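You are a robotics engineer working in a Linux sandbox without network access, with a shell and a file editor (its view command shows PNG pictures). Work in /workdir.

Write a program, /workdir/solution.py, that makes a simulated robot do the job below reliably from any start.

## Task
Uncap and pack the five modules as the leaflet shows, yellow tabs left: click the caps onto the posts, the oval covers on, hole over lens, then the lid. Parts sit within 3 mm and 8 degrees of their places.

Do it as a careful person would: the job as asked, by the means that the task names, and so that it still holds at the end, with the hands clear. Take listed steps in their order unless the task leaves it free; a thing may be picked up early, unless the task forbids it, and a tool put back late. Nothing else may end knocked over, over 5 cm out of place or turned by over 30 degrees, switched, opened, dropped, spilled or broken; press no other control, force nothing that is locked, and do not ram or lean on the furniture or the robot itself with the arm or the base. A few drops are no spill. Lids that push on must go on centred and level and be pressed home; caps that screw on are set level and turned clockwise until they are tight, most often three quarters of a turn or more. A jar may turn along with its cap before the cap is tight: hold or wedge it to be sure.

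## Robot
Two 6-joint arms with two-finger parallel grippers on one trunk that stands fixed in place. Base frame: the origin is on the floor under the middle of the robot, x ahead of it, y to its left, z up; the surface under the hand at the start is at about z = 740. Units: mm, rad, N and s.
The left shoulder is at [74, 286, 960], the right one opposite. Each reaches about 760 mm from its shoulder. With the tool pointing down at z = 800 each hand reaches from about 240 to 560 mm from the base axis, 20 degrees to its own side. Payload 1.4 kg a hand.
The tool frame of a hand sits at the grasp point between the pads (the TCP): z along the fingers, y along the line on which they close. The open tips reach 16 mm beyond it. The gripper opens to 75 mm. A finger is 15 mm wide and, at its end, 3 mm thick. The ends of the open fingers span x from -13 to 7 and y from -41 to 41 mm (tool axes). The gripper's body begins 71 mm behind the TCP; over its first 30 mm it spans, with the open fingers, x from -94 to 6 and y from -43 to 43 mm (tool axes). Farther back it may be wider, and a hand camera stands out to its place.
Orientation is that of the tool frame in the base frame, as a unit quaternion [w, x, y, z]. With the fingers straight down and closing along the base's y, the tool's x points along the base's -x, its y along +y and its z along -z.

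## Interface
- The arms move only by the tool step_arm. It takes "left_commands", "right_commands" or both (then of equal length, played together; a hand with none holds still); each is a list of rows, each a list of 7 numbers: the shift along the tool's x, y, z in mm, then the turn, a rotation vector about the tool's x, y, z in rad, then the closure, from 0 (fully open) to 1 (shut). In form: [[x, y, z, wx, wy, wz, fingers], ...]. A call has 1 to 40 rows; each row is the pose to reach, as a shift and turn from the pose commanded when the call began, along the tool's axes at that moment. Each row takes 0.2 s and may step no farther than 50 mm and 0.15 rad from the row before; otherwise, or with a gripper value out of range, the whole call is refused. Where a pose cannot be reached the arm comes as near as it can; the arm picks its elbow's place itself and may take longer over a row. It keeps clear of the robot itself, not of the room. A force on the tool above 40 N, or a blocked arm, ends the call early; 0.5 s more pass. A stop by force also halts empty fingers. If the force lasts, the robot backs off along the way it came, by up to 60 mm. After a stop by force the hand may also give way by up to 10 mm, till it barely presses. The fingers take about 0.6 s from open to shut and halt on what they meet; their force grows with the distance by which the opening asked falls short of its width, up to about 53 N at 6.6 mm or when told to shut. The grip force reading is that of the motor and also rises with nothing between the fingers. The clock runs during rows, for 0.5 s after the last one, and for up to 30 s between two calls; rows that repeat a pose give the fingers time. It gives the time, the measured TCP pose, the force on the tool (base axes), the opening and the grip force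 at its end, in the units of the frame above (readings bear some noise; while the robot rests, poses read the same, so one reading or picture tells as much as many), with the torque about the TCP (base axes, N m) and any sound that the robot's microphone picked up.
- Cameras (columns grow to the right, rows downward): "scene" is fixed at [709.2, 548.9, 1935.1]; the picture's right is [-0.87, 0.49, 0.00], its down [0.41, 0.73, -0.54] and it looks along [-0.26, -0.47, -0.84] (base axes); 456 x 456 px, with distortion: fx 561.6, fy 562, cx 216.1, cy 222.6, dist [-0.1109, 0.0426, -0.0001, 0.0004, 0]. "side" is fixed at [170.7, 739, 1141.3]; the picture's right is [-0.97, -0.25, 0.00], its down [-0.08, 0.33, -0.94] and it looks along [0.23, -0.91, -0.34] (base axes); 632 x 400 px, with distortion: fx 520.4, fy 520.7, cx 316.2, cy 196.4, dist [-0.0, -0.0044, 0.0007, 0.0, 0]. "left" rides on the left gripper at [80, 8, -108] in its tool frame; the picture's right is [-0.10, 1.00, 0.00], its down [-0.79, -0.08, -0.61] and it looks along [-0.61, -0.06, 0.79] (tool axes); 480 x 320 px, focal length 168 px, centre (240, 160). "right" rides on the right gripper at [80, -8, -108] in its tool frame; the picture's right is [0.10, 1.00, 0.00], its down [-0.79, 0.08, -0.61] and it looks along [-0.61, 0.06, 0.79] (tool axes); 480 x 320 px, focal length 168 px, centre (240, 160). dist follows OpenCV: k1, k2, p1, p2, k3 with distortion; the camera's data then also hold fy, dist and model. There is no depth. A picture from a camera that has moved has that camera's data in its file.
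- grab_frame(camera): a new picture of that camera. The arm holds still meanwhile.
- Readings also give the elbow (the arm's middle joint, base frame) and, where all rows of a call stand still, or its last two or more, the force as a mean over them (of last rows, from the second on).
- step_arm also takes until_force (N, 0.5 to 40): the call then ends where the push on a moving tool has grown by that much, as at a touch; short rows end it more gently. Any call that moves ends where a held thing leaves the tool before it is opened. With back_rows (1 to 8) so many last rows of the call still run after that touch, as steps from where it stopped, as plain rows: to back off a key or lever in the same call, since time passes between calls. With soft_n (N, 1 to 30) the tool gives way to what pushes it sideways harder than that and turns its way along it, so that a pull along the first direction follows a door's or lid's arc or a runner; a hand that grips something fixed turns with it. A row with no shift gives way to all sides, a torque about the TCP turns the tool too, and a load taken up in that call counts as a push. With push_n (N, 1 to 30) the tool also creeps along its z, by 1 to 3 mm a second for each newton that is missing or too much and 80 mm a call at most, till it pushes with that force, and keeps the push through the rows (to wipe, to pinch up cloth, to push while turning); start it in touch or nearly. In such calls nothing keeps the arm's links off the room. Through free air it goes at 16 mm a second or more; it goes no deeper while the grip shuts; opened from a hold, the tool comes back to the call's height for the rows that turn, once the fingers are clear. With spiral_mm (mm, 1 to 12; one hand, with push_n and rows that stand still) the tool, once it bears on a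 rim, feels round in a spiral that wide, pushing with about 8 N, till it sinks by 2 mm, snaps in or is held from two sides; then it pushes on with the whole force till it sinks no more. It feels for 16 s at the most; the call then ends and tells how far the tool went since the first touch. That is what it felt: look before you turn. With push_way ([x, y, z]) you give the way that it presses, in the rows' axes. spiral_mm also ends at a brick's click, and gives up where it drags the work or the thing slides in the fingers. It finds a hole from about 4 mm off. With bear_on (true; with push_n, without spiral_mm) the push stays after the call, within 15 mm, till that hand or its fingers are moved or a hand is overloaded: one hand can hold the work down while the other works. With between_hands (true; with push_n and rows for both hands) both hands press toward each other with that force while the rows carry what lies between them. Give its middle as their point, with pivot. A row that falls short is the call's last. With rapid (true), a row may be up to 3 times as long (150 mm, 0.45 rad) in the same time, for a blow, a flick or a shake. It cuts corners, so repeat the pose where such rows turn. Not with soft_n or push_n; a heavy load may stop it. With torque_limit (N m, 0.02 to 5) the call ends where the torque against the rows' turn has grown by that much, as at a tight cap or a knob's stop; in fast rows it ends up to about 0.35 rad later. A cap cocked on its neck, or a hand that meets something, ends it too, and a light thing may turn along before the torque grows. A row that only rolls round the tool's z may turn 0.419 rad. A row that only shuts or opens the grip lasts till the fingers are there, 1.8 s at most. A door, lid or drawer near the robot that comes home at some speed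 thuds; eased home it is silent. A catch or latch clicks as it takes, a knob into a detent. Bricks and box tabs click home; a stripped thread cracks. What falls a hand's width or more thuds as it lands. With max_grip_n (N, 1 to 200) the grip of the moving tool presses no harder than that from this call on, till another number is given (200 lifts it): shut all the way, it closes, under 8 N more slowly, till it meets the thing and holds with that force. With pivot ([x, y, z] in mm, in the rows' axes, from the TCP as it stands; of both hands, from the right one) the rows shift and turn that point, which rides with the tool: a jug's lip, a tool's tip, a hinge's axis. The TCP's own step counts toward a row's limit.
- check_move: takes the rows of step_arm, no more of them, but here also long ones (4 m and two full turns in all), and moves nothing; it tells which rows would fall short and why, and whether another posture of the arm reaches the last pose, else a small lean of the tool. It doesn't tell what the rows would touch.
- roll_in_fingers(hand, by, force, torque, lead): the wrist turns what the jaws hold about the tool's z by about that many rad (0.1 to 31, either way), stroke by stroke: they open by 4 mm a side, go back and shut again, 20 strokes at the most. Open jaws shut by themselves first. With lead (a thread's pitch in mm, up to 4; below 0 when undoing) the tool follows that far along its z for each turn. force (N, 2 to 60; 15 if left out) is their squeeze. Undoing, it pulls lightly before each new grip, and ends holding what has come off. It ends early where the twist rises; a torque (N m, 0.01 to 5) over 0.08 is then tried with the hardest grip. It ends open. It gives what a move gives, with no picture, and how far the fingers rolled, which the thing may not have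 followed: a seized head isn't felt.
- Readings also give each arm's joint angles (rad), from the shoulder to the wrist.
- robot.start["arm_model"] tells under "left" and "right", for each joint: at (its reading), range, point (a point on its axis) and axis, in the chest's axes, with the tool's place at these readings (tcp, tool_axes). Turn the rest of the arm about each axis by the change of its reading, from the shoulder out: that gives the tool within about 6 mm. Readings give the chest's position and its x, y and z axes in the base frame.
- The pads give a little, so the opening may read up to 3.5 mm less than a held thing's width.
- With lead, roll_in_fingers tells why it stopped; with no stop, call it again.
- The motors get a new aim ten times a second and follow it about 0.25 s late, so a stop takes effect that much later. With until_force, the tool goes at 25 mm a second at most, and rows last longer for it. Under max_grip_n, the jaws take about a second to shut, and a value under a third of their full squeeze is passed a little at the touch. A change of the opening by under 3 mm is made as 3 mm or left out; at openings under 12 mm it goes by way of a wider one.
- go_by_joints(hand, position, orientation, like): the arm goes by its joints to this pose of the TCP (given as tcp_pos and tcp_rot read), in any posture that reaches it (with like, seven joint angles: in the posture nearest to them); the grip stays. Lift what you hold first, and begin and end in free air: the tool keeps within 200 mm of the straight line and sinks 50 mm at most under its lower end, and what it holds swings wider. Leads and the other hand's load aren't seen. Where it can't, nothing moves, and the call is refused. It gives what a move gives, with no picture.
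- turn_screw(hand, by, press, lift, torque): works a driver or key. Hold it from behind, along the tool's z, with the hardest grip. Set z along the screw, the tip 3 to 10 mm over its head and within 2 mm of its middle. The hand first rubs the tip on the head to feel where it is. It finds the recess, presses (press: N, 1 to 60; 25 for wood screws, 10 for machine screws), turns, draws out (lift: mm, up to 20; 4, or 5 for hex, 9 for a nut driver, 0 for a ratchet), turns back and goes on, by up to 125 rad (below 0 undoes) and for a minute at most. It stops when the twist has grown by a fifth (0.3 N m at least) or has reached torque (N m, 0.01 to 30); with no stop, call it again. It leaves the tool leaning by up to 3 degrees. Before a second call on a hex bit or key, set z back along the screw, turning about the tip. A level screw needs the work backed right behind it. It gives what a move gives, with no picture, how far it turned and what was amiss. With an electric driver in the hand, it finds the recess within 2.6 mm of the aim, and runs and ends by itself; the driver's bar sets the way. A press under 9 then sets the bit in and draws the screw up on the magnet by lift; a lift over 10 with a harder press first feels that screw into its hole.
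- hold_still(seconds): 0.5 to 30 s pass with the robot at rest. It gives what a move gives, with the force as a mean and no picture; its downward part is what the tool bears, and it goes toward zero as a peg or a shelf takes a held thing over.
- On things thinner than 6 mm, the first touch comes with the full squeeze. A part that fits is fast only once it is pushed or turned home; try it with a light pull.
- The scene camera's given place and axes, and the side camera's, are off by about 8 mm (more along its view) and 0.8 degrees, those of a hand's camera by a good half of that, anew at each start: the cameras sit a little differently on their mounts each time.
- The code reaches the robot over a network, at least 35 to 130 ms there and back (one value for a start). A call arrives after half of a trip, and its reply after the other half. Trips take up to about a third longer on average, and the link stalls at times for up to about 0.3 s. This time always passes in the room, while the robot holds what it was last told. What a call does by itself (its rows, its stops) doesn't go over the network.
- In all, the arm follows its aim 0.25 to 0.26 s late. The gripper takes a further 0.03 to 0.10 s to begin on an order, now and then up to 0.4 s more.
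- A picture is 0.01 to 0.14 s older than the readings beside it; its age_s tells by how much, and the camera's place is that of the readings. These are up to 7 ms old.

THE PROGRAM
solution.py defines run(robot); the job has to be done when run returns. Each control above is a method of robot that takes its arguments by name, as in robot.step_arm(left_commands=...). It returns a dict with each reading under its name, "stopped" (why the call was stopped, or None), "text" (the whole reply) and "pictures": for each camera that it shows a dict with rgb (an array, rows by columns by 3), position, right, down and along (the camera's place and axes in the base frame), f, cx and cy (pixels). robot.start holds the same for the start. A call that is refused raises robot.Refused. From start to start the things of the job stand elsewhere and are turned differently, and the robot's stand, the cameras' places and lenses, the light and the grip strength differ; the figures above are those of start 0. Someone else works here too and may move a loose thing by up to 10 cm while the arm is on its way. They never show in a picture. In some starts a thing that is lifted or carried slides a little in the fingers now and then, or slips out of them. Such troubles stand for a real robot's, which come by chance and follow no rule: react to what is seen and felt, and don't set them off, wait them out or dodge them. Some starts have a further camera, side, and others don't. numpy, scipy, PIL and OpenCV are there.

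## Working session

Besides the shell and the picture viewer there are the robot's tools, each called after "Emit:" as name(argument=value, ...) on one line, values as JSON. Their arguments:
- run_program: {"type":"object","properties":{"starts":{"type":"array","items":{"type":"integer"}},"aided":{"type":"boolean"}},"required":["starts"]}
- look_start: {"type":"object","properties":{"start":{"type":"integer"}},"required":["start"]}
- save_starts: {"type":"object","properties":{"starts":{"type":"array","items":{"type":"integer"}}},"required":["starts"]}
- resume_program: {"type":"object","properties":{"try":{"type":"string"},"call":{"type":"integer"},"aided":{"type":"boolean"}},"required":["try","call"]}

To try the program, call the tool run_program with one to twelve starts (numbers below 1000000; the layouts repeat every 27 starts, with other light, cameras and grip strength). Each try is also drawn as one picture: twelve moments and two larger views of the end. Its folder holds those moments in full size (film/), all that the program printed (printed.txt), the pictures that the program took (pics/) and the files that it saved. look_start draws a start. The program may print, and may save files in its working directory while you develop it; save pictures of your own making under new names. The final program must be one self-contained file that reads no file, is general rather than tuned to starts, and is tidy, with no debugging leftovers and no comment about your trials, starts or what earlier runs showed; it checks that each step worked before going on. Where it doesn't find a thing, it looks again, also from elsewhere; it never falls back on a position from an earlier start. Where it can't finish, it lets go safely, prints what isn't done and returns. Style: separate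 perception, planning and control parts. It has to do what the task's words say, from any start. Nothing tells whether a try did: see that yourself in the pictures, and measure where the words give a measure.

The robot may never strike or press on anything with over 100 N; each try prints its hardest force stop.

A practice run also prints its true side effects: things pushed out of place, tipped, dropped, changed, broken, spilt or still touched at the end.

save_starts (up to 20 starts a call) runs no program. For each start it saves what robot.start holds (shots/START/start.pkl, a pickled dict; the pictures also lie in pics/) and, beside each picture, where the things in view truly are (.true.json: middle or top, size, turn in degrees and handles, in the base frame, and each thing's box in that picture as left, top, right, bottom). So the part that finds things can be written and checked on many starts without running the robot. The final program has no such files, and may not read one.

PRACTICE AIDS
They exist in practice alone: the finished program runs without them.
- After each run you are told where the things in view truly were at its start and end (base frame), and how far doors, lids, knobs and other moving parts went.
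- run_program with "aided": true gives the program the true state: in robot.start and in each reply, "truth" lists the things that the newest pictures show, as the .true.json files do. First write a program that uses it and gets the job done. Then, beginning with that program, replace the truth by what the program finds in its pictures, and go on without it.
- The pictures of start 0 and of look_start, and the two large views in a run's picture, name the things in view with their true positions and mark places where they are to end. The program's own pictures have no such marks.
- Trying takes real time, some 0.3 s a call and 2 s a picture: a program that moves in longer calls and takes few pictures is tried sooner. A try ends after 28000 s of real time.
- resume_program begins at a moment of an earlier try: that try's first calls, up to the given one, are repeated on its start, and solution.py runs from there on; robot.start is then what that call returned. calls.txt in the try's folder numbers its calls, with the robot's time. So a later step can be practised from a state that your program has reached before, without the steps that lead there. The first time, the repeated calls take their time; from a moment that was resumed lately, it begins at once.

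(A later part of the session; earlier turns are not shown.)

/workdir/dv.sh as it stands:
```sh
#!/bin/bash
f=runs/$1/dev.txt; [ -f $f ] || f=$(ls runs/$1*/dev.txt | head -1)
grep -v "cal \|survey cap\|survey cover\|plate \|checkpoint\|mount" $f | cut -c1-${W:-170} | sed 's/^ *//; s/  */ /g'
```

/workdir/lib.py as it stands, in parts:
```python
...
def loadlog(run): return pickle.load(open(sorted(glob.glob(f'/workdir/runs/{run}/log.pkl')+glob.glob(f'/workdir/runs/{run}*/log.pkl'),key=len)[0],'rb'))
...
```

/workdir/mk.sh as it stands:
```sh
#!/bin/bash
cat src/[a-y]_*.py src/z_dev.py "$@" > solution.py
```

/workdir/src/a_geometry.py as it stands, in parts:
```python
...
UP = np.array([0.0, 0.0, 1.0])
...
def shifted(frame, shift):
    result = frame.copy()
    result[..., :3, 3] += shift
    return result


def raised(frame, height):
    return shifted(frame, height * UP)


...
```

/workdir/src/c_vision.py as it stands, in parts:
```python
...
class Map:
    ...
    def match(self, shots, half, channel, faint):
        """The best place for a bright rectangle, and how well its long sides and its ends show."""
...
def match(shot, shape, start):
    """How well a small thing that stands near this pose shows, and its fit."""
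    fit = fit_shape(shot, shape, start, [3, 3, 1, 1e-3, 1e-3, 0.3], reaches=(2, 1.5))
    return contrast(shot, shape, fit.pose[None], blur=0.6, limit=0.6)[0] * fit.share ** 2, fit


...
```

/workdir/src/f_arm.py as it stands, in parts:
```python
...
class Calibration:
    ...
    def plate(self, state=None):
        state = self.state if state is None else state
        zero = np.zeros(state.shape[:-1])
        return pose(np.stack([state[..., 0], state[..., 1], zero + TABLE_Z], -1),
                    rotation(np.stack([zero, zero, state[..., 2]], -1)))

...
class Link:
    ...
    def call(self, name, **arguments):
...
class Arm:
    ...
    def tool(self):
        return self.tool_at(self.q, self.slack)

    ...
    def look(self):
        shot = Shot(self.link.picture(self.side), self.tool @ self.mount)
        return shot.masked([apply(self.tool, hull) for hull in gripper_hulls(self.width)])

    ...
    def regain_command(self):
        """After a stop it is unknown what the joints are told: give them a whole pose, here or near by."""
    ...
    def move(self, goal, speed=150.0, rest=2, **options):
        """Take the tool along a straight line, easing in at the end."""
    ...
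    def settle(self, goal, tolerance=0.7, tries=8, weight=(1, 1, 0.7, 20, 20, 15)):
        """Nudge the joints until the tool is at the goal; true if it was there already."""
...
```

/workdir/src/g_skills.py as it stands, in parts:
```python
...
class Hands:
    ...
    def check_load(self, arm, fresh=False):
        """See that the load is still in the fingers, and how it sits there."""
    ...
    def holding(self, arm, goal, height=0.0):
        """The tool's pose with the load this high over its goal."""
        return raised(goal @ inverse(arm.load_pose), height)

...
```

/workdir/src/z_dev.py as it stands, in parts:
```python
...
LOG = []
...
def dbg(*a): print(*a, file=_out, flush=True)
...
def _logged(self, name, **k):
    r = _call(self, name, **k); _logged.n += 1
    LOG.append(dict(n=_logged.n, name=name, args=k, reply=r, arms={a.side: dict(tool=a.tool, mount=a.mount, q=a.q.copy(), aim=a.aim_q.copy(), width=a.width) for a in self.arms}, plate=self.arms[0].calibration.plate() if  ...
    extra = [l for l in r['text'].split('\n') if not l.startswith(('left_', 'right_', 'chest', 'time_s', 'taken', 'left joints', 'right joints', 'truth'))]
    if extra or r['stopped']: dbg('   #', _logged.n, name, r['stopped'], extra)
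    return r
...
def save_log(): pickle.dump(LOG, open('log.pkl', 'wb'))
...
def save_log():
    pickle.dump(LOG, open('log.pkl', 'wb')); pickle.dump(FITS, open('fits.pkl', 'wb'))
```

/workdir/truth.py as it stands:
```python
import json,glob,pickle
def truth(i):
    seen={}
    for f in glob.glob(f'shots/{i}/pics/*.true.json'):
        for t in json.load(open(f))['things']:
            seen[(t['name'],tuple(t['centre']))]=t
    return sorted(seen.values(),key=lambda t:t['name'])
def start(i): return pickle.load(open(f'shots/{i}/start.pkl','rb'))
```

```bash
cd /workdir; ./dv.sh 038_start0 | grep -v "in hand" | sed -n 5,200p | cut -c1-150 | grep -v "^File\|^self\|^~\|^raise" | head -90
```

```text
59 survey blister [ 306. -142. 740.] yaw 86 err [ 0. -1. 0.] yaw -0.5 
59 survey lid [ 300. -432. 740.] yaw 113 
plan blister right cost 0.0 final True lean 8 askew -0 open 55.9 [ 394.5 -120.94 750. ]
61 recognise blister [ 305.1 -142.9 739.9] yaw 86 err [-0.8 -1.9 -0.1] yaw -0.2 
63 sight blister [ 305.1 -142.4 739.5] yaw 86 err [-0.8 -1.5 -0.5] yaw -0.3 
65 sight blister [ 305.2 -142.5 739.4] yaw 86 err [-0.8 -1.5 -0.6] yaw -0.3 
settled [ 0.05 0.21 -1.48]
closed 43.7 expected 44.3
69 held blister [ 304.3 -143.2 761.9] yaw 86 err [ 0.3 -1.2 -0.1] yaw -0.2 
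deliver blister 0 cost 0.0 True
71 held blister [ 393. -122. 770.5] yaw 90 err [-0.9 -1. -0.5] yaw -0.0 
73 held blister [ 397.2 -119.6 762.2] yaw 90 err [-0.9 -0.7 -0.8] yaw 0.1 
80 lined blister [ 394.9 -120.6 758.6] yaw 88 err [-0.1 -0.6 -0.4] yaw 0.4 
lowered [ 1.64 -2.52 3.63] [-1.2 -1. 5.7]
push 2 [-1.8 -0.2 6.9] [ 396.6 -119.95 774.33] 43.7
push 5 [-0.4 -0.7 8.1] [ 396.17 -120.2 773.65] 43.7
88 inspect True True blister [ 396.3 -120.6 752. ] yaw 89 err [ 0.1 -1.7 0. ] yaw 0.0 
plan capped module left cost 0.0 final False lean 0 askew -0 open 36.8 None
91 recognise capped module [430.9 256.3 749.5] yaw 14 err [0.9 2.3 1.5] yaw -0.0 
93 sight capped module [431.2 254.3 748.8] yaw 14 err [1.2 0.4 0.8] yaw 0.0 
95 sight capped module [429.9 254.3 750. ] yaw 14 err [-0.2 0.3 2. ] yaw 0.0 
settled [0.64 0.35 1.11]
closed 24.8 expected 24.8
99 held capped module [426.7 254.5 771.2] yaw 14 err [-1.5 0.5 4.2] yaw -0.0 
meeting [340. 0. 870.] [-0.17 0.96 0.22]
102 held capped module [340.5 1.6 869.6] yaw -20 err [-2.2 3.2 -2.2] yaw -0.0 
taker sees [ 1.38 -2.02 0.58 0.01 -0.12 119.61] [0.18 0.16 2.73]
taker sees [ 0.69 -1.55 0.34 0.01 -0.15 118.3 ] [0.13 0.17 2.35]
touch: gap 1.7 holder moved [-1.28 0.49 -0.66] [-2. -6.5 2.6] [ 2.4 3.3 -1.8]
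taker sees [ 2.33 -1.22 -1.35 0.01 -0.15 117.74] [0.16 0.09 0.3 ]
closed 23.9 expected 24.8
push 6 [ 1.3 -0.7 -1.1] [334.7 28.97 876.98] 24.8
# 119 step_arm None ['heard: pop']
push 11 [ 2.2 -2.3 -2.2] [333.87 31.73 876.58] 24.8
122 held cap [328.5 59.4 883.5] yaw -19 err [-1.5 3.6 -0.3] yaw 0.0 
deliver cap 4 cost 0.4 True
125 held cap [466.5 -31.8 786.3] yaw 60 err [-1.5 -1.8 1.7] yaw -0.0 
127 held cap [472.2 -33.4 779.7] yaw 60 err [-1.9 -2.3 1.1] yaw -0.0 
134 lined cap [469.6 -30.7 771.1] yaw 60 err [-1.5 -1.7 1.5] yaw -0.0 
lowered [-0.21 -0.94 7.89] [-6.3 5.3 1.8]
# 136 step_arm None ['heard: snap']
push 8 [-3.7 2.5 7.8] [468.68 -29.93 776.8 ] 23.2
141 inspect True True cap [468.5 -30.4 762.8] yaw 0 err [-1.6 -0.4 1.2] yaw 0.0 
closed 13.8 expected 14.9
162 held module [342.5 -0.7 872.1] yaw -89 err [-3.2 0.9 -2.7] yaw 19.0 front 0.20
170 recognise module [ 313.8 -138.8 740.1] yaw -60 err [-2.2 2.2 0.1] yaw -1.6 front 0.41
plan capped module left cost 0.0 final False lean 0 askew -0 open 36.8 None
172 recognise capped module [435.4 148.4 750. ] yaw 8 err [-0.6 -0.6 2. ] yaw 0.0 
174 sight capped module [434.3 148.4 750. ] yaw 8 err [-1.7 -0.6 2. ] yaw 0.0 
176 sight capped module [434.2 148.3 750.2] yaw 8 err [-1.8 -0.7 2.2] yaw -0.0 
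settled [ 0.22 -0.09 0.48]
closed 24.6 expected 24.8
181 held capped module [433.8 148.4 770.8] yaw 8 err [-3.3 -0.6 3.8] yaw -0.0 
meeting [380. 0. 870.] [-0.17 0.96 0.22]
184 held capped module [380.2 -1.1 869.2] yaw -20 err [-2.5 3.5 -2.6] yaw 0.0 
taker sees [ 1.22 -2.06 0.32 0.04 0.03 27.79] [0.19 0.14 2.75]
taker sees [ 1.06 -1.83 0.64 0.04 0.03 28.13] [0.18 0.09 2.42]
touch: gap 0.6 holder moved [-0.07 0.02 0.01] [ 0.1 -3.9 -0.9] [ 2.2 2.2 -1.8]
taker sees [ 3.04 0.16 0.04 0.03 0.03 28.66] [0.16 0.09 0.3 ]
closed 23.7 expected 24.8
push 6 [ 1.9 -0.8 -3.3] [375.76 27.34 877.03] 24.6
# 200 step_arm None ['heard: pop']
push 11 [ 2.2 -2. -1.2] [374.43 31.99 877.22] 24.6
203 held cap [370.6 59.8 884.4] yaw -20 err [-2.3 3. -0.4] yaw 0.0 
deliver cap 0 cost 0.5 False
# 205 step_arm None ['left hand out of reach, approached as far as the arm can: row 12 (row 12: the arm would meet the other arm; short by 15.0 mm and
TROUBLE the left hand did not get through: out of reach
# 207 step_arm None ['left hand out of reach, approached as far as the arm can: row 3 (row 3: the arm would meet the other arm; short by 11.0 mm and 0
TROUBLE the left hand did not get through: out of reach
# 209 step_arm None ['left hand out of reach, approached as far as the arm can: row 3 (row 3: the arm would meet the other arm; short by 11.0 mm and 0
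TROUBLE the left hand did not get through: out of reach
# 211 step_arm None ['left hand out of reach, approached as far as the arm can: row 3 (row 3: the arm would meet the other arm; short by 15.0 mm and 0
TROUBLE the left hand did not get through: out of reach
# 213 step_arm None ['left hand out of reach, approached as far as the arm can: row 3 (row 3: the arm would meet the other arm; short by 12.0 mm and 0
TROUBLE the left hand did not get through: out of reach
# 215 step_arm None ['left hand out of reach, approached as far as the arm can: row 3 (row 3: the arm would meet the other arm; short by 11.0 mm and 0
Traceback (most recent call last):
{CAPPED: self.uncap, OVERTURNED_COVER: self.turn_over}.get(thing.kind, self.bring)(thing)
sol.Trouble: the left hand did not get through: out of reach

During handling of the above exception, another exception occurred:

Traceback (most recent call last):
job.work()
sol.Trouble: the left hand did not get through: out of reach
```

```bash
cd /workdir; ./dv.sh 038_start5 > v/d.txt; wc -l v/d.txt; grep -n "TROUBLE\|inspect\|heard\|^#" v/d.txt | cut -c1-130 | sed 's/step_arm None //' | head -100
```

```text
928 v/d.txt
24:84 inspect True True blister [394.5 -20.1 749.9] yaw 90 err [-0.5 0.9 -0.1] yaw 0.1 
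42:# 115 ['heard: pop']
54:# 131 ['heard: snap']
56:137 inspect True True cap [468.9 25.4 762.2] yaw 0 err [-1.1 0.5 0.6] yaw 0.0 
78:# 194 ['heard: pop']
89:# 205 ['heard: snap']
91:210 inspect True True cap [468.9 70.4 762.2] yaw 0 err [-1.1 0.4 0.6] yaw 0.0 
113:# 267 ['heard: pop']
125:# 286 ['heard: snap']
127:291 inspect True True cap [469. -19.6 762.2] yaw 0 err [-1. 0.5 0.6] yaw -0.0 
149:# 349 ['heard: pop']
175:# 414 ['heard: snap']
177:419 inspect True True cap [469. -64.6 762.3] yaw 0 err [-1. 0.4 0.7] yaw 0.0 
198:TROUBLE the cap does not come off
216:# 488 ['heard: pop']
241:# 538 ['heard: snap']
243:543 inspect True True cap [ 468.9 -109.4 762.6] yaw 0 err [-1.2 0.6 1. ] yaw -0.0 
261:573 inspect False False module [394.5 13.5 750.9] yaw -90 err [-2.5 -3.5 -5.1] yaw 5.1 front 0.57
262:575 inspect False False module [394.5 13.5 750.9] yaw -90 err [-2.5 -3.5 -5.1] yaw 5.1 front 0.57
263:TROUBLE the module is not in its seat
287:629 inspect True True module [397.1 45.7 750.9] yaw -90 err [ 0.1 -0.3 -0.1] yaw 1.1 front 0.95
289:TROUBLE the module is not where it was
313:693 inspect True True module [395.2 -19.2 750.9] yaw -90 err [ 0.2 -1.2 -0.1] yaw 1.1 front 0.52
331:723 inspect True True module [396.1 -54.6 750.9] yaw -90 err [ 0.1 -0.6 -0.1] yaw 0.1 front 0.45
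349:755 inspect True True module [396.3 -88.3 750.9] yaw -90 err [ 1.3 -0.3 -0.1] yaw 1.1 front 0.83
351:TROUBLE the module is not where it was
354:TROUBLE no module is in sight
357:TROUBLE no module is in sight
360:TROUBLE no module is in sight
365:TROUBLE the module is not where it was
368:TROUBLE no module is in sight
371:TROUBLE no module is in sight
375:TROUBLE no module is in sight
378:TROUBLE no module is in sight
382:979 inspect True True module [393.9 -85.5 750.9] yaw -90 err [-1.1 2.5 -0.1] yaw 1.1 front 0.83
462:TROUBLE the cover finds no way onto its seat
464:1090 inspect True True module [395.2 -18.5 750.9] yaw -90 err [ 1.2 0.5 -0.1] yaw 1.1 front 0.52
542:TROUBLE the cover finds no way onto its seat
544:1199 inspect True True module [394.5 -20. 750.9] yaw -90 err [ 0.5 0. -0.1] yaw 1.1 front 0.52
549:TROUBLE the cover is not where it was
553:1233 inspect True True module [394.8 -19.6 750.9] yaw -90 err [ 0.8 0.4 -0.1] yaw 1.1 front 0.52
555:TROUBLE the cover is not where it was
560:1262 inspect True True module [394.7 -19.9 750.9] yaw -90 err [ 0.7 0.1 -0.1] yaw 1.1 front 0.52
648:TROUBLE the cover finds no way onto its seat
650:1405 inspect True True module [394.6 -88.3 750.9] yaw -90 err [ 0.6 0.7 -0.1] yaw 2.1 front 0.83
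661:1426 inspect True True module [395.3 -88. 750.9] yaw -90 err [ 1.3 1. -0.1] yaw 2.1 front 0.83
702:# 1472 ['heard: snap']
704:1477 inspect True True cover [394.6 -87.9 762.2] yaw -92 err [ 1.6 1.1 -0.7] yaw -1.9 front 5.97
705:1479 inspect True True module [396.3 -53.7 750.9] yaw -90 err [ 1.3 0.3 -0.1] yaw 0.1 front 0.45
732:# 1524 ['heard: snap']
734:1529 inspect True True cover [396.1 -53.9 762.6] yaw -93 err [ 0.1 0.1 -0.2] yaw -1.7 front 2.82
735:1531 inspect True True module [395.2 -20.3 750.9] yaw -90 err [ 1.1 0.7 -0.1] yaw 1.1 front 0.52
795:# 1602 ['heard: snap']
797:1607 inspect True True cover [394.2 -19.4 762.7] yaw -90 err [ 0.2 -0.4 -0.1] yaw -2.9 front 6.21
798:1609 inspect True True module [396.3 47.2 750.9] yaw -90 err [ 1.3 0.2 -0.1] yaw 1.1 front 0.95
884:TROUBLE the cover finds no way onto its seat
886:1726 inspect True True module [395.6 46.7 750.9] yaw -90 err [ 0.6 0.7 -0.1] yaw -1.9 front 0.95
926:# 1786 ['heard: snap']
928:1791 inspect True True cover [394.8 47.1 762.5] yaw -93 err [ 0.8 1. -0.4] yaw -2.9 front 6.20
```

```bash
cd /workdir; sed -n '180,199p;244,292p' v/d.txt | grep -v "in hand" | cut -c1-130; echo; sed -n '383,462p' v/d.txt | cut -c1-120 | grep -v "held" | head -60
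```

```text
423 sight capped module [297.3 226.4 751. ] yaw -6 err [-1.7 0.4 3. ] yaw 0.0 
425 sight capped module [297. 226.6 751.5] yaw -6 err [-2. 0.6 3.5] yaw -0.0 
settled [ 0.45 -0.09 -0.81]
closed 24.2 expected 24.8
429 held capped module [297.1 226.4 776.2] yaw -6 err [-2.9 0.4 4.2] yaw -0.0 
meeting [380. 0. 870.] [-0.17 0.96 0.22]
432 held capped module [380.2 -0.1 867.5] yaw -19 err [-1.4 2.5 0.8] yaw 0.0 
taker sees [-0.11 -0.09 0.79 -0.04 -0.07 80.84] [0.18 0.16 2.78]
taker sees [-0.47 -0.29 1.6 -0.06 -0.08 80.57] [0.15 0.18 2.5 ]
touch: gap 1.2 holder moved [-0.58 0.16 -0.42] [-1.1 -5.9 0.7] [-0.5 3.7 1.7]
taker sees [ 1.58 0.78 0.42 -0.06 -0.08 79.95] [0.15 0.1 0.3 ]
closed 24.0 expected 24.8
push 6 [ 0.4 -0.5 -0.5] [375.63 26.16 873.05] 23.2
push 11 [ 1.5 -1.8 0.7] [375.2 28.71 874.08] 23.2
push 16 [ 2.4 -3.4 1.1] [373.62 31.53 875.07] 23.2
push 20 [ 0.9 -5.4 0.9] [372.34 34. 875.22] 23.2
TROUBLE the cap does not come off
460 recognise capped module [376.2 141.2 740.8] yaw 60 err [-0.7 0.2 0.8] yaw -0.0 
plan module right cost 0.7 final True lean 0 askew 0 open 26.0 [394.47 13.48 750.87]
548 recognise module [314.1 -22.8 741.4] yaw 6 err [-0.9 0.2 1.4] yaw 6.3 front 0.37
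550 sight module [314.1 -22.7 741.2] yaw 2 err [-0.9 0.3 1.2] yaw 2.4 front 0.47
552 sight module [313.9 -22.6 741.3] yaw 3 err [-1.1 0.4 1.3] yaw 2.5 front 0.57
settled [ 0.45 0.7 -0.67]
closed 13.6 expected 14.0
557 held module [313. -23.5 760.8] yaw 2 err [-0.9 0.5 0.8] yaw 1.2 front 0.57
deliver module 3 cost 0.8 True
560 held module [395.8 12.5 781. ] yaw -90 err [-0.3 0.5 0. ] yaw 1.3 front 0.57
562 held module [396.1 13.5 769.5] yaw -89 err [-0.2 0.5 0.5] yaw 2.3 front 0.57
565 lined module [395. 13.5 763.7] yaw -89 err [-0.1 -1.5 0.7] yaw 2.6 front 0.57
lowered [-4.82 4.05 9.76] [-2.3 -1.7 4.7]
push 2 [-1.2 -1.7 6.1] [398.33 18.47 786.83] 13.6
push 4 [-2.1 -2.6 7.8] [398.23 18.39 786.14] 13.6
573 inspect False False module [394.5 13.5 750.9] yaw -90 err [-2.5 -3.5 -5.1] yaw 5.1 front 0.57
575 inspect False False module [394.5 13.5 750.9] yaw -90 err [-2.5 -3.5 -5.1] yaw 5.1 front 0.57
TROUBLE the module is not in its seat
found module [] of 41
600 survey lid [ 277.7 -171.7 741.1] yaw 96 
600 survey module [315.6 35.5 739.9] yaw -180 err [ 0.6 -0.5 -0.1] yaw 1.2 front 0.20
600 survey module [315.7 97.5 740.4] yaw -158 err [-0.3 -1.5 0.4] yaw 1.7 front 0.22
600 survey module [396.7 240.8 749.3] yaw -59 err [-0.3 1.8 1.3] yaw -1.0 front 0.28
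600 survey module [333.9 238.7 748.5] yaw -5 err [-0.1 -1.3 0.5] yaw -1.7 front 0.10
plan module left cost 0.7 final True lean 0 askew 0 open 26.0 [394.42 47.08 750.87]
604 recognise module [314. 35.9 740.6] yaw -179 err [-0.9 -0.1 0.6] yaw 2.3 front 0.42
606 sight module [313.9 36. 740.6] yaw 180 err [-1.1 0. 0.6] yaw 0.8 front 0.65
608 sight module [313.7 36.1 740.8] yaw 180 err [-1.3 0.1 0.8] yaw 0.7 front 0.95
settled [ 0.95 -0.43 -0.8 ]
closed 13.4 expected 14.0
612 held module [312.3 37.7 765.5] yaw 180 err [-1.7 -0.3 1.5] yaw 0.8 front 0.95
deliver module 4 cost 0.8 True
614 held module [396. 47.5 778.1] yaw -90 err [-0.9 -0.5 0.1] yaw 0.1 front 0.95
616 held module [395.9 47.2 765.5] yaw -90 err [-1.1 -0.8 0.5] yaw 0.5 front 0.95
621 lined module [394.8 46.8 764.8] yaw -90 err [-1.2 -0.2 0.8] yaw 0.2 front 0.95
lowered [1.2 1.86 1.33] [-0.8 -0.4 2.9]
push 2 [ 2.8 -1.6 5.5] [396.45 45.98 778.15] 13.4
push 4 [ 3.2 -2.3 10. ] [396.58 46.27 777.71] 13.6
629 inspect True True module [397.1 45.7 750.9] yaw -90 err [ 0.1 -0.3 -0.1] yaw 1.1 front 0.95
plan module left cost 0.7 final True lean 0 askew 0 open 26.0 [394.47 13.48 750.87]
TROUBLE the module is not where it was
found module [0.45 0.18] of 34
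654 survey lid [ 279.5 -172.4 739.5] yaw 96 
654 survey module [396.7 240.1 750.3] yaw -62 err [-0.3 1.1 2.3] yaw -3.6 front 0.28

plan cover right cost 3.0 final True lean 22 askew 0 open 29.1 [393.86 -85.46 762.88]
981 recognise cover [ 580. -373.3 739.1] yaw -127 err [-2. 5.7 -0.7] yaw -0.3 front 1.89
983 sight cover [ 579.1 -375.6 739.3] yaw -127 err [-2.9 3.4 -0.5] yaw 0.2 front 2.51
985 sight cover [ 578.8 -375.4 738.5] yaw -127 err [-3.2 3.6 -1.3] yaw 0.2 front 3.11
settled [0.22 0.04 0.41]
closed 16.8 expected 17.1
in hand 1 [ 0.24 -0.09 -0.03] [-0.67 -0.34 0.47] askew -0.6
deliver cover 0 cost 2.8 True
in hand 1 [-0.03 -0.04 -0.08] [ 0.23 -0.1 0.12] askew -0.7
foot [ 0.44 0.03 -0.35] tips 2.7 [-2.2 -0.1 7.2]
in hand 1 [-0.01 0.02 -0.05] [ 0.03 -0.08 0.02] askew -0.8
in hand 1 [-0.01 -0. 0. ] [-0.49 -0.05 -0.02] askew -0.7
1001 lined cover [393.4 -85.5 772.4] yaw -90 err [-0.5 1.5 0.5] yaw 1.2 front 3.11
in hand 1 [0.01 0.03 0.02] [-0.07 -0.03 -0.03] askew -0.7
in hand 1 [-0.02 0.01 -0.02] [-0.03 0. -0.08] askew -0.6
in hand 1 [-0.01 -0.01 -0.01] [ 0.11 -0. -0.04] askew -0.6
in hand 1 [0.01 0.02 0.03] [ 0. -0.01 -0.06] askew -0.5
dipped [0, 0] [-0.23 0.47 0.42 -0.88 -0.22 0.13] [-0.8 -1.9 2.8]
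in hand 1 [-0.01 0.01 -0. ] [ 0.04 0.01 -0.07] askew -0.5
dipped [0, 0] [-0.52 1.02 0.11 -0.71 -0.12 0.07] [-1.5 0.1 4.2]
in hand 1 [ 0. -0.02 0.03] [-0.11 0. -0.03] askew -0.4
in hand 1 [-0.01 0.02 -0. ] [-0. -0. -0.05] askew -0.4
in hand 1 [-0.01 -0.01 0. ] [ 0.04 0.02 -0.07] askew -0.3
dipped [0, 0] [ 0.25 0.46 0.5 -1.33 -0.47 -0.06] [-1.6 -1. 2.2]
in hand 1 [-0.02 -0. -0.02] [ 0.07 0.03 -0.1 ] askew -0.2
dipped [0, 0] [ 0.13 0.79 0.09 -1.27 -0.47 -0.17] [-2.9 -2. 5.4]
in hand 1 [0. 0. 0.02] [-0.04 0.01 -0.06] askew -0.1
in hand 1 [-0. -0. 0.01] [-0.01 0.01 -0.06] askew -0.1
dipped [1.2, 0] [ 0.8 0.28 0.31 -1.71 -0.83 -0.33] [-3.1 -2. 3.2]
in hand 1 [-0.01 0.02 -0. ] [-0.05 0.02 -0.11] askew 0.0
dipped [1.2, 0] [ 0.27 1.15 -0.01 -1.74 -0.83 -0.46] [-3.1 -2.1 3.8]
in hand 1 [ 0.02 -0.02 0.05] [-0.02 -0. -0.02] askew 0.0
in hand 1 [-0.02 0. -0.02] [ 0.02 0.01 -0.05] askew 0.1
in hand 1 [-0. 0. 0.01] [ 0.03 0.03 -0.09] askew 0.2
dipped [-1.2, 0] [-1.25 0.45 0.49 -2.08 -1.2 -0.39] [-1.7 -1.2 3.4]
in hand 1 [-0.01 0.01 -0. ] [ 0.03 0.02 -0.09] askew 0.3
dipped [-1.2, 0] [-1.19 0.35 -0.15 -2.08 -1.21 -0.47] [-3.7 -2.9 4.7]
in hand 1 [0.02 0.02 0.04] [-0.04 0.05 -0.14] askew 0.4
in hand 1 [-0.01 -0.01 -0.02] [-0.05 0.03 -0.1 ] askew 0.5
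in hand 1 [-0. 0.01 0.01] [-0.02 0.02 -0.08] askew 0.6
dipped [0, 1.2] [-0.44 1.42 0.35 -2.6 -1.46 -0.88] [-0.9 0.1 2.9]
in hand 1 [-0.02 0. -0.02] [ 0.07 0.04 -0.11] askew 0.7
dipped [0, 1.2] [-0.4 1.27 -0.06 -2.55 -1.45 -0.98] [-1.3 -2.5 4.7]
in hand 1 [0. 0.01 0.02] [-0.03 0.01 -0.09] askew 0.8
in hand 1 [0.01 0.01 0.03] [-0.05 0.06 -0.16] askew 1.0
in hand 1 [-0.01 -0.01 -0.01] [ 0.01 0.05 -0.12] askew 1.1
in hand 1 [-0.01 0. 0. ] [ 0.08 0.02 -0.09] askew 1.2
dipped [0, -1.2] [ 0.2 -0.72 0.11 -3.18 -1.87 -1.39] [-2.6 -2.4 6.3]
in hand 1 [-0.01 0. -0. ] [-0. 0.03 -0.1 ] askew 1.3
dipped [0, -1.2] [ 0.11 -0.43 0.01 -3.12 -1.84 -1.49] [-0.6 -1.7 5.5]
TROUBLE the cover finds no way onto its seat
```

```bash
cd /workdir
cat > dips.py <<'E'
from lib import *
import sys,re,glob
run=sys.argv[1]
L={e['n']:e for e in loadlog(run)}
f=sorted(glob.glob(f'runs/{run}/dev.txt')+glob.glob(f'runs/{run}*/dev.txt'),key=len)[0]
n=0
for line in open(f):
    m=re.match(r'\s+(\d+) (held|lined|inspect)',line)
    if m: n=int(m.group(1))
    if 'lined cover' in line or 'snap' in line and n>0 and last_cover or 'no way' in line: print(line.strip()[:60])
    if m: last_cover='cover' in line
    if 'dipped' in line:
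        T=L[n]['reply']['truth']; tcp=np.array(L[n]['reply'].get('right_tcp_pos') or L[n-1]['reply']['right_tcp_pos'])
        cs=[t for t in T if t['name'].startswith('oval') and t['centre'][2]>769 ]; ms=[t for t in T if t['name'].startswith('sample')]
        if not cs: print('?'); continue
        c=cs[0]; mo=min(ms,key=lambda t:np.linalg.norm(np.subtract(t['centre'],c['centre'])))
        print(' ',n,re.sub(r'\s+',' ',line.strip()[7:]).split('] [')[1][:34],'| true',np.subtract(c['centre'],mo['centre']).astype(int),'yaw %d %d tilt %s %s'%(c['yaw'],mo['yaw'],c['tilt'],mo['tilt']),mo['centre'][:2])
E
python dips.py 038_start5
```

```text
1001 lined cover [393.4 -85.5 772.4] yaw -90 err [-0.5  1.5 
  1018 -0.23 0.47 0.42 -0.88 -0.22 0.13 | true [-1  3 15] yaw -91 -91 tilt 1 1 [395.0, -88.0]
  1020 -0.52 1.02 0.11 -0.71 -0.12 0.07 | true [-2  3 15] yaw -91 -91 tilt 1 1 [396.0, -88.0]
  1031  0.25 0.46 0.5 -1.33 -0.47 -0.06 | true [-2  2 15] yaw -91 -91 tilt 2 1 [396.0, -88.0]
  1033  0.13 0.79 0.09 -1.27 -0.47 -0.17 | true [-2  2 15] yaw -91 -92 tilt 2 1 [396.0, -87.0]
  1037  0.8 0.28 0.31 -1.71 -0.83 -0.33 | true [-2  2 15] yaw -91 -92 tilt 2 1 [396.0, -88.0]
  1039  0.27 1.15 -0.01 -1.74 -0.83 -0.46 | true [-1  1 15] yaw -91 -92 tilt 2 2 [396.0, -87.0]
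  1048 -1.25 0.45 0.49 -2.08 -1.2 -0.39 | true [-2  3 15] yaw -91 -92 tilt 3 1 [396.0, -87.0]
  1050 -1.19 0.35 -0.15 -2.08 -1.21 -0.47 | true [-2  3 15] yaw -91 -92 tilt 3 1 [396.0, -87.0]
  1058 -0.44 1.42 0.35 -2.6 -1.46 -0.88 | true [ 0  3 15] yaw -91 -92 tilt 3 1 [395.0, -88.0]
  1060 -0.4 1.27 -0.06 -2.55 -1.45 -0.98 | true [ 0  3 15] yaw -91 -92 tilt 3 1 [395.0, -88.0]
  1077  0.2 -0.72 0.11 -3.18 -1.87 -1.39 | true [-1  2 15] yaw -91 -92 tilt 4 2 [394.0, -88.0]
  1079  0.11 -0.43 0.01 -3.12 -1.84 -1.49 | true [-1  2 15] yaw -91 -93 tilt 4 2 [394.0, -88.0]
TROUBLE the cover finds no way onto its seat
1121 lined cover [395.  -19.  772.5] yaw -89 err [1.1 0.  0.
  1131 -0.23 0.16 0.61 -0.23 -0.22 -0.16 | true [ 1  1 15] yaw -91 -91 tilt 2 1 [394.0, -19.0]
  1133 -0.37 0.36 0.23 -0.04 -0.18 -0.26 | true [ 1  1 15] yaw -91 -91 tilt 2 1 [394.0, -19.0]
  1139 -0.4 0.51 0.7 -0.38 -0.41 -0.58 | true [ 2  1 15] yaw -91 -91 tilt 2 1 [394.0, -19.0]
  1141 -0.37 0.51 0.31 -0.45 -0.41 -0.71 | true [ 2  1 15] yaw -91 -91 tilt 2 1 [394.0, -19.0]
  1152  1.95 -0.66 0.96 -1.19 -0.95 -1.19 | true [ 0 -1 16] yaw -91 -91 tilt 2 0 [394.0, -19.0]
  1154  1.97 -0.67 0.87 -0.99 -0.91 -1.31 | true [ 0 -1 15] yaw -91 -91 tilt 2 1 [394.0, -19.0]
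  1163 -1.66 -0.17 0.38 -1.47 -1.23 -1.3  | true [ 1  3 15] yaw -91 -91 tilt 3 0 [394.0, -20.0]
  1165 -1.58 -0.21 -0.04 -1.49 -1.26 -1.4 | true [ 1  3 15] yaw -91 -91 tilt 3 0 [394.0, -20.0]
  1175 -0.27 1.33 0.44 -1.74 -1.61 -1.97 | true [ 2  2 15] yaw -91 -91 tilt 3 1 [394.0, -20.0]
  1177 -0.3 1.42 0.31 -1.55 -1.57 -2.09 | true [ 2  2 15] yaw -91 -91 tilt 3 1 [394.0, -20.0]
  1186 -0.23 -1.16 0.76 -2.44 -2.06 -2.11 | true [ 1  2 15] yaw -91 -91 tilt 4 1 [393.0, -20.0]
  1188 -0.22 -1.29 0.44 -2.52 -2.08 -2.24 | true [ 0  2 15] yaw -91 -91 tilt 4 1 [394.0, -20.0]
TROUBLE the cover finds no way onto its seat
1288 lined cover [394.6 -19.8 772.7] yaw -90 err [0.6 0.1 0.
  1303 -0.18 0.37 0.25 -0.06 0.16 -0.15 | true [-1  0 15] yaw -90 -91 tilt 1 2 [396.0, -20.0]
  1305 -0.18 0.62 -0.14 0.07 0.16 -0.31 | true [ 0  0 14] yaw -90 -91 tilt 1 2 [396.0, -20.0]
  1326  0.38 -0.18 0.96 -0.38 -0.18 -0.49 | true [-1  0 15] yaw -90 -92 tilt 1 1 [396.0, -20.0]
  1328  0.47 -0.2 0.82 -0.42 -0.18 -0.57 | true [-1  0 15] yaw -90 -92 tilt 1 1 [396.0, -20.0]
  1339  0.83 0.49 1.35 -0.85 -0.55 -0.87 | true [ 0 -1 15] yaw -90 -92 tilt 1 1 [395.0, -19.0]
  1341  0.66 0.25 0.89 -0.87 -0.61 -0.85 | true [ 0 -1 15] yaw -90 -92 tilt 1 1 [395.0, -19.0]
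  1356 -1.34 0.07 0.87 -1.08 -0.89 -0.74 | true [ 0  1 15] yaw -90 -92 tilt 1 1 [395.0, -19.0]
  1358 -1.28 0.04 0.57 -1.07 -0.91 -0.83 | true [ 0  1 15] yaw -90 -92 tilt 1 1 [395.0, -19.0]
  1379 -0.61 1.66 0.74 -1.35 -1.19 -1.39 | true [ 2  2 15] yaw -90 -91 tilt 2 1 [394.0, -21.0]
  1381 -0.62 1.69 0.58 -1.22 -1.17 -1.48 | true [ 2  2 15] yaw -90 -91 tilt 2 1 [394.0, -21.0]
  1392 -0.23 -1.04 1. -1.91 -1.7 -1.19 | true [ 1  2 15] yaw -90 -91 tilt 3 1 [393.0, -21.0]
  1394  0.1 -1.35 0.2 -1.87 -1.79 -1.27 | true [ 0  1 14] yaw -90 -91 tilt 3 1 [393.0, -21.0]
TROUBLE the cover finds no way onto its seat
1451 lined cover [394.9 -88.2 772.5] yaw -89 err [ 1.  -0.1 
  1456 -0.58 1.26 0.56 -0.38 -0.33 1.14 | true [ 1  1 15] yaw -89 -92 tilt 1 1 [394.0, -89.0]
  1458 -0.7 1.49 0.22 -0.36 -0.28 1.11 | true [ 2  2 15] yaw -89 -92 tilt 1 1 [394.0, -89.0]
  1466  0.08 0.54 0.67 -1.03 -0.65 1.15 | true [ 0  1 15] yaw -89 -92 tilt 1 0 [394.0, -89.0]
?
# 1472 step_arm None ['heard: snap']
1511 lined cover [396.7 -53.5 773.5] yaw -90 err [ 0.7 -0.5 
  1521  1.44 -2.21 -4.52 -0.39 -0.4 0.79 | true [0 0 9] yaw -90 -91 tilt 0 0 [394.0, -55.0]
# 1524 step_arm None ['heard: snap']
1554 lined cover [395.  -20.3 772.3] yaw -90 err [ 1.  -1.3 
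  1564 -1.39 1.2 0.35 0.24 0.19 0.21 | true [ 1  1 15] yaw -89 -92 tilt 1 0 [395.0, -20.0]
  1566 -2.69 2.67 -0.09 0.52 0.17 0.09 | true [ 1  1 15] yaw -89 -91 tilt 1 0 [396.0, -19.0]
  1572  0.04 -0.01 -0.04 -0.5 -0.38 0.18 | true [-1 -1 15] yaw -89 -92 tilt 1 2 [396.0, -19.0]
  1574 -0.1 0.15 -0.22 -0.5 -0.34 0.15 | true [-1 -1 15] yaw -89 -91 tilt 1 2 [396.0, -19.0]
  1583  0.68 0.37 -0. -1.21 -0.79 -0.05 | true [ 0 -1 15] yaw -89 -92 tilt 2 1 [395.0, -20.0]
  1585  0.68 0.61 -0.57 -1.2 -0.83 -0.17 | true [ 0 -1 15] yaw -89 -92 tilt 2 1 [395.0, -20.0]
  1598  0.62 -1.42 -4.08 -2.34 -1.71 0.01 | true [0 0 9] yaw -89 -91 tilt 3 2 [393.0, -21.0]
# 1602 step_arm None ['heard: snap']
1630 lined cover [396.6  47.4 772.9] yaw -90 err [-0.4 -0.6 
  1635 -0.62 0.79 1.04 -0.09 0.26 -0.31 | true [ 1  1 15] yaw -90 -91 tilt 1 1 [396.0, 47.0]
  1637 -0.69 0.93 0.86 -0.1 0.26 -0.32 | true [ 1  1 15] yaw -90 -91 tilt 1 1 [396.0, 47.0]
  1650 -0.01 -0.35 1.01 -0.45 -0.27 -0.24 | true [ 1  0 15] yaw -90 -90 tilt 1 1 [395.0, 47.0]
  1652  0.06 -0.4 0.72 -0.51 -0.29 -0.28 | true [ 1  0 15] yaw -90 -90 tilt 1 1 [395.0, 47.0]
  1669  0.49 0.82 0.97 -0.99 -0.84 -0.54 | true [ 2  1 15] yaw -90 -90 tilt 1 1 [395.0, 46.0]
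  1671  0.1 1.23 0.68 -1.2 -1.05 -0.54 | true [ 2  1 15] yaw -90 -90 tilt 2 1 [396.0, 46.0]
  1684 -1.18 0.42 1.21 -1.76 -1.78 -0.39 | true [ 2  3 15] yaw -90 -90 tilt 2 0 [395.0, 46.0]
  1686 -1.13 0.39 0.5 -1.71 -1.86 -0.4  | true [ 2  3 15] yaw -90 -90 tilt 2 0 [395.0, 46.0]
  1700 -0.05 1.1 0.34 -2.21 -2.34 -0.6  | true [ 3  2 14] yaw -90 -88 tilt 3 1 [395.0, 46.0]
  1702 -0.14 1.2 0.17 -2.14 -2.36 -0.65 | true [ 3  2 14] yaw -90 -88 tilt 3 1 [395.0, 46.0]
  1713 -2.45 1.48 0.73 -2.33 -2.79 -0.48 | true [ 3  4 15] yaw -90 -88 tilt 4 0 [395.0, 46.0]
  1715 -2.5 1.61 0.64 -2.34 -2.81 -0.51 | true [ 3  4 15] yaw -90 -88 tilt 4 0 [395.0, 46.0]
TROUBLE the cover finds no way onto its seat
1752 lined cover [395.6  47.  772.9] yaw -90 err [0.6 0.  1.
  1761 -0.75 0.6 0.82 0.17 0.07 0.13 | true [ 0  2 15] yaw -90 -89 tilt 2 1 [395.0, 46.0]
  1763 -0.68 0.63 0.6 0.2 0.05 0.16 | true [ 0  1 15] yaw -90 -89 tilt 2 1 [395.0, 46.0]
?
# 1786 step_arm None ['heard: snap']
```

```bash
cd /workdir; ls runs/038_start5/ck*.pkl | sed 's/.*ck//; s/.pkl//' | sort -n | tr '\n' ' '; cat >> src/z_dev.py <<'E'
def load_ck(robot, run, n):
    job, v = pickle.load(open(f'/workdir/runs/{run}/ck{n}.pkl', 'rb'))
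    job.link.robot = robot; _logged.n = n
    return job, v
def pair(near):
    T = LOG[-1]['reply'].get('truth', [])
    c, m = (min((t for t in T if t['name'].startswith(name)), key=lambda t: np.linalg.norm(t['centre'] - near), default=None) for name in ('oval', 'sample'))
    return '?' if not c or not m else 'true %s yaw %d %d tilt %s %s mod %s' % (np.subtract(c['centre'], m['centre']).astype(int), c['yaw'], m['yaw'], c['tilt'], m['tilt'], np.array(m['centre'], int))
E
cat > e24.py <<'E'
import traceback
def run(robot):
    job, v = load_ck(robot, '038_start5', 1121)
    try:
        arm, goal = job.right, v['goal']; mouth = raised(goal, 7.75)
        for aside in ([0, 0], [1.5, 0], [-1.5, 0], [0, 1.5], [0, -1.5], [1.5, 1.5], [-1.5, -1.5], [0, 0]):
            job.check_load(arm)
            arm.settle(shifted(job.holding(arm, goal, 10), [*aside, 0]), 0.7, 4)
            job.check_load(arm)
            dbg('BEFORE', aside, pair(goal[:3, 3]))
            way = arm.tool[:3, :3].T @ -UP
            t0 = job.link.reading['time_s']
            r = job.link.call('step_arm', right_commands=[[0, 0, 0, 0, 0, 0, 1.0]] * 2, push_n=6, spiral_mm=4, push_way=way.tolist())
            job.look(arm)
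            dbg('AFTER %.0f s' % (r['time_s'] - t0), pair(goal[:3, 3]), arm.force, arm.width)
            if r.get('heard'): break
            job.link.call('step_arm', right_commands=[[*(-way * s), 0, 0, 0, 1.0] for s in (6, 12, 18, 24, 24)])
            arm.regain_command()
            job.move(arm, job.holding(arm, goal, 16), 30)
    except Exception:
        dbg(traceback.format_exc()); print('EXC', traceback.format_exc()[-300:])
    finally:
        save_log()
E
./mk.sh e24.py
```

```text
35 58 75 81 84 128 134 158 203 208 240 283 289 320 384 411 417 419 452 521 536 541 543 565 571 575 600 621 627 629 631 654 685 691 693 715 721 723 747 753 755 757 780 804 828 853 856 879 903 928 952 977 1001 1080 1121 1189 1206 1231 1236 1260 1288 1395 1424 1451 1475 1477 1511 1527 1529 1554 1605 1607 1630 1716 1752 1789 1791 
```

Emit:
resume_program(try="038_start5", call=1121, aided=true)

```text
start 5: the program ran to its end; ended at 2118 s after 82 calls; force stops 0; side effects: strip cover is still touched; picture: runs/039_start5/film.png
truly, at the start (base frame, mm): blister strip middle [356.0, -287.0, 746.0], turned -90.0 degrees; sample module middle [416.0, 344.0, 758.0], turned -50.0 degrees; sample module middle [420.0, 239.0, 758.0], turned -145.0 degrees; sample module middle [358.0, 286.0, 758.0], turned 25.0 degrees; sample module middle [294.0, 333.0, 758.0], turned -105.0 degrees; sample module middle [299.0, 226.0, 758.0], turned 75.0 degrees; round transport cap middle [416.0, 344.0, 765.0], turned -50.0 degrees; oval face cover middle [544.0, -48.0, 745.0], turned 6.0 degrees; round transport cap middle [420.0, 239.0, 765.0], turned -145.0 degrees; oval face cover middle [432.0, -285.0, 753.0], turned -1.0 degrees; round transport cap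 middle [358.0, 286.0, 765.0], turned 25.0 degrees; oval face cover middle [610.0, -281.0, 745.0], turned 162.0 degrees; round transport cap middle [294.0, 333.0, 765.0], turned -105.0 degrees; oval face cover middle [582.0, -379.0, 745.0], turned -127.0 degrees; round transport cap middle [299.0, 226.0, 765.0], turned 75.0 degrees; oval face cover middle [427.0, -385.0, 753.0], turned -151.0 degrees
truly, at the end (base frame, mm): blister strip middle [394.0, -21.0, 756.0], turned -90.0 degrees; sample module middle [392.0, -23.0, 764.0], turned 179.0 degrees; sample module middle [395.0, 46.0, 761.0], turned -94.0 degrees; sample module middle [395.0, 14.0, 761.0], turned -101.0 degrees; sample module middle [394.0, -89.0, 761.0], turned -93.0 degrees; sample module middle [395.0, -55.0, 761.0], turned -90.0 degrees; round transport cap middle [470.0, -65.0, 767.0], turned 148.0 degrees; oval face cover middle [391.0, -21.0, 782.0], turned -90.0 degrees; round transport cap middle [470.0, 70.0, 767.0], turned 135.0 degrees; oval face cover middle [432.0, -285.0, 753.0], turned -1.0 degrees; round transport cap middle [470.0, 25.0, 767.0], turned -112.0 degrees; oval face cover middle [610.0, -281.0, 745.0], turned 162.0 degrees; round transport cap middle [470.0, -20.0, 767.0], turned -36.0 degrees; oval face cover middle [310.0, -26.0, 745.0], turned 21.0 degrees; round transport cap middle [470.0, -110.0, 767.0], turned -43.0 degrees; oval face cover middle [427.0, -385.0, 753.0], turned -151.0 degrees
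```

```bash
cd /workdir; W=330 ./dv.sh 039 | grep -v "held\|in hand"
```

```text
BEFORE [0, 0] true [ 0 0 16] yaw -91 -91 tilt 2 0 mod [394 -19 761]
AFTER 6 s true [17 16 6] yaw -91 -88 tilt 4 0 mod [394 -20 761] [-1.3 0.4 4.3] 16.6
BEFORE [1.5, 0] true [ 3 2 15] yaw -91 -96 tilt 2 1 mod [393 -22 761]
# 1135 step_arm None ['the right tool went since the first touch: [0.2, 0.5, -0.4]']
AFTER 18 s true [ 3 3 14] yaw -89 -93 tilt 3 1 mod [394 -22 761] [-1.6 0.6 8.1] 16.6
BEFORE [-1.5, 0] true [-3 2 16] yaw -90 -92 tilt 2 0 mod [394 -22 761]
# 1146 step_arm None ['the right tool went since the first touch: [-1.1, 0.3, -1.0]']
AFTER 18 s true [-5 0 14] yaw -91 -93 tilt 3 1 mod [397 -18 761] [-2.1 -3. 8.4] 16.6
BEFORE [0, 1.5] true [-1 3 16] yaw -91 -93 tilt 1 0 mod [394 -21 761]
# 1157 step_arm None ['the right tool went since the first touch: [0.0, 0.9, -0.3]']
AFTER 18 s true [-2 3 15] yaw -91 -90 tilt 4 1 mod [397 -20 761] [-1.4 -0.2 6.5] 16.6
BEFORE [0, -1.5] true [-2 0 17] yaw -92 -90 tilt 1 0 mod [396 -21 761]
# 1166 step_arm None ['the right tool went since the first touch: [-1.5, -0.3, -0.2]']
AFTER 20 s true [ 8 8 15] yaw -92 -95 tilt 7 0 mod [395 -19 761] [-1.9 -2.7 7.4] 16.6
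BEFORE [1.5, 1.5] true [ 2 4 16] yaw -92 -95 tilt 3 0 mod [393 -21 761]
AFTER 7 s true [15 17 5] yaw -92 -100 tilt 2 0 mod [393 -22 762] [-0.4 -1.1 3.2] 16.6
BEFORE [-1.5, -1.5] true [ 2 7 13] yaw -91 -57 tilt 2 71 mod [391 -28 766]
# 1188 step_arm None ['the right tool went since the first touch: [1.0, 0.3, -4.5]']
AFTER 18 s true [-1 4 12] yaw -92 22 tilt 3 92 mod [396 -25 763] [1. 1.9 9.8] 16.6
BEFORE [0, 0] true [ 0 5 13] yaw -90 175 tilt 1 91 mod [393 -24 764]
# 1199 step_arm None ['the right tool went since the first touch: [-1.6, 0.0, -0.8]']
AFTER 18 s true [ 0 4 13] yaw -92 177 tilt 4 90 mod [393 -23 763] [-0.9 -2.9 7.7] 16.6
```

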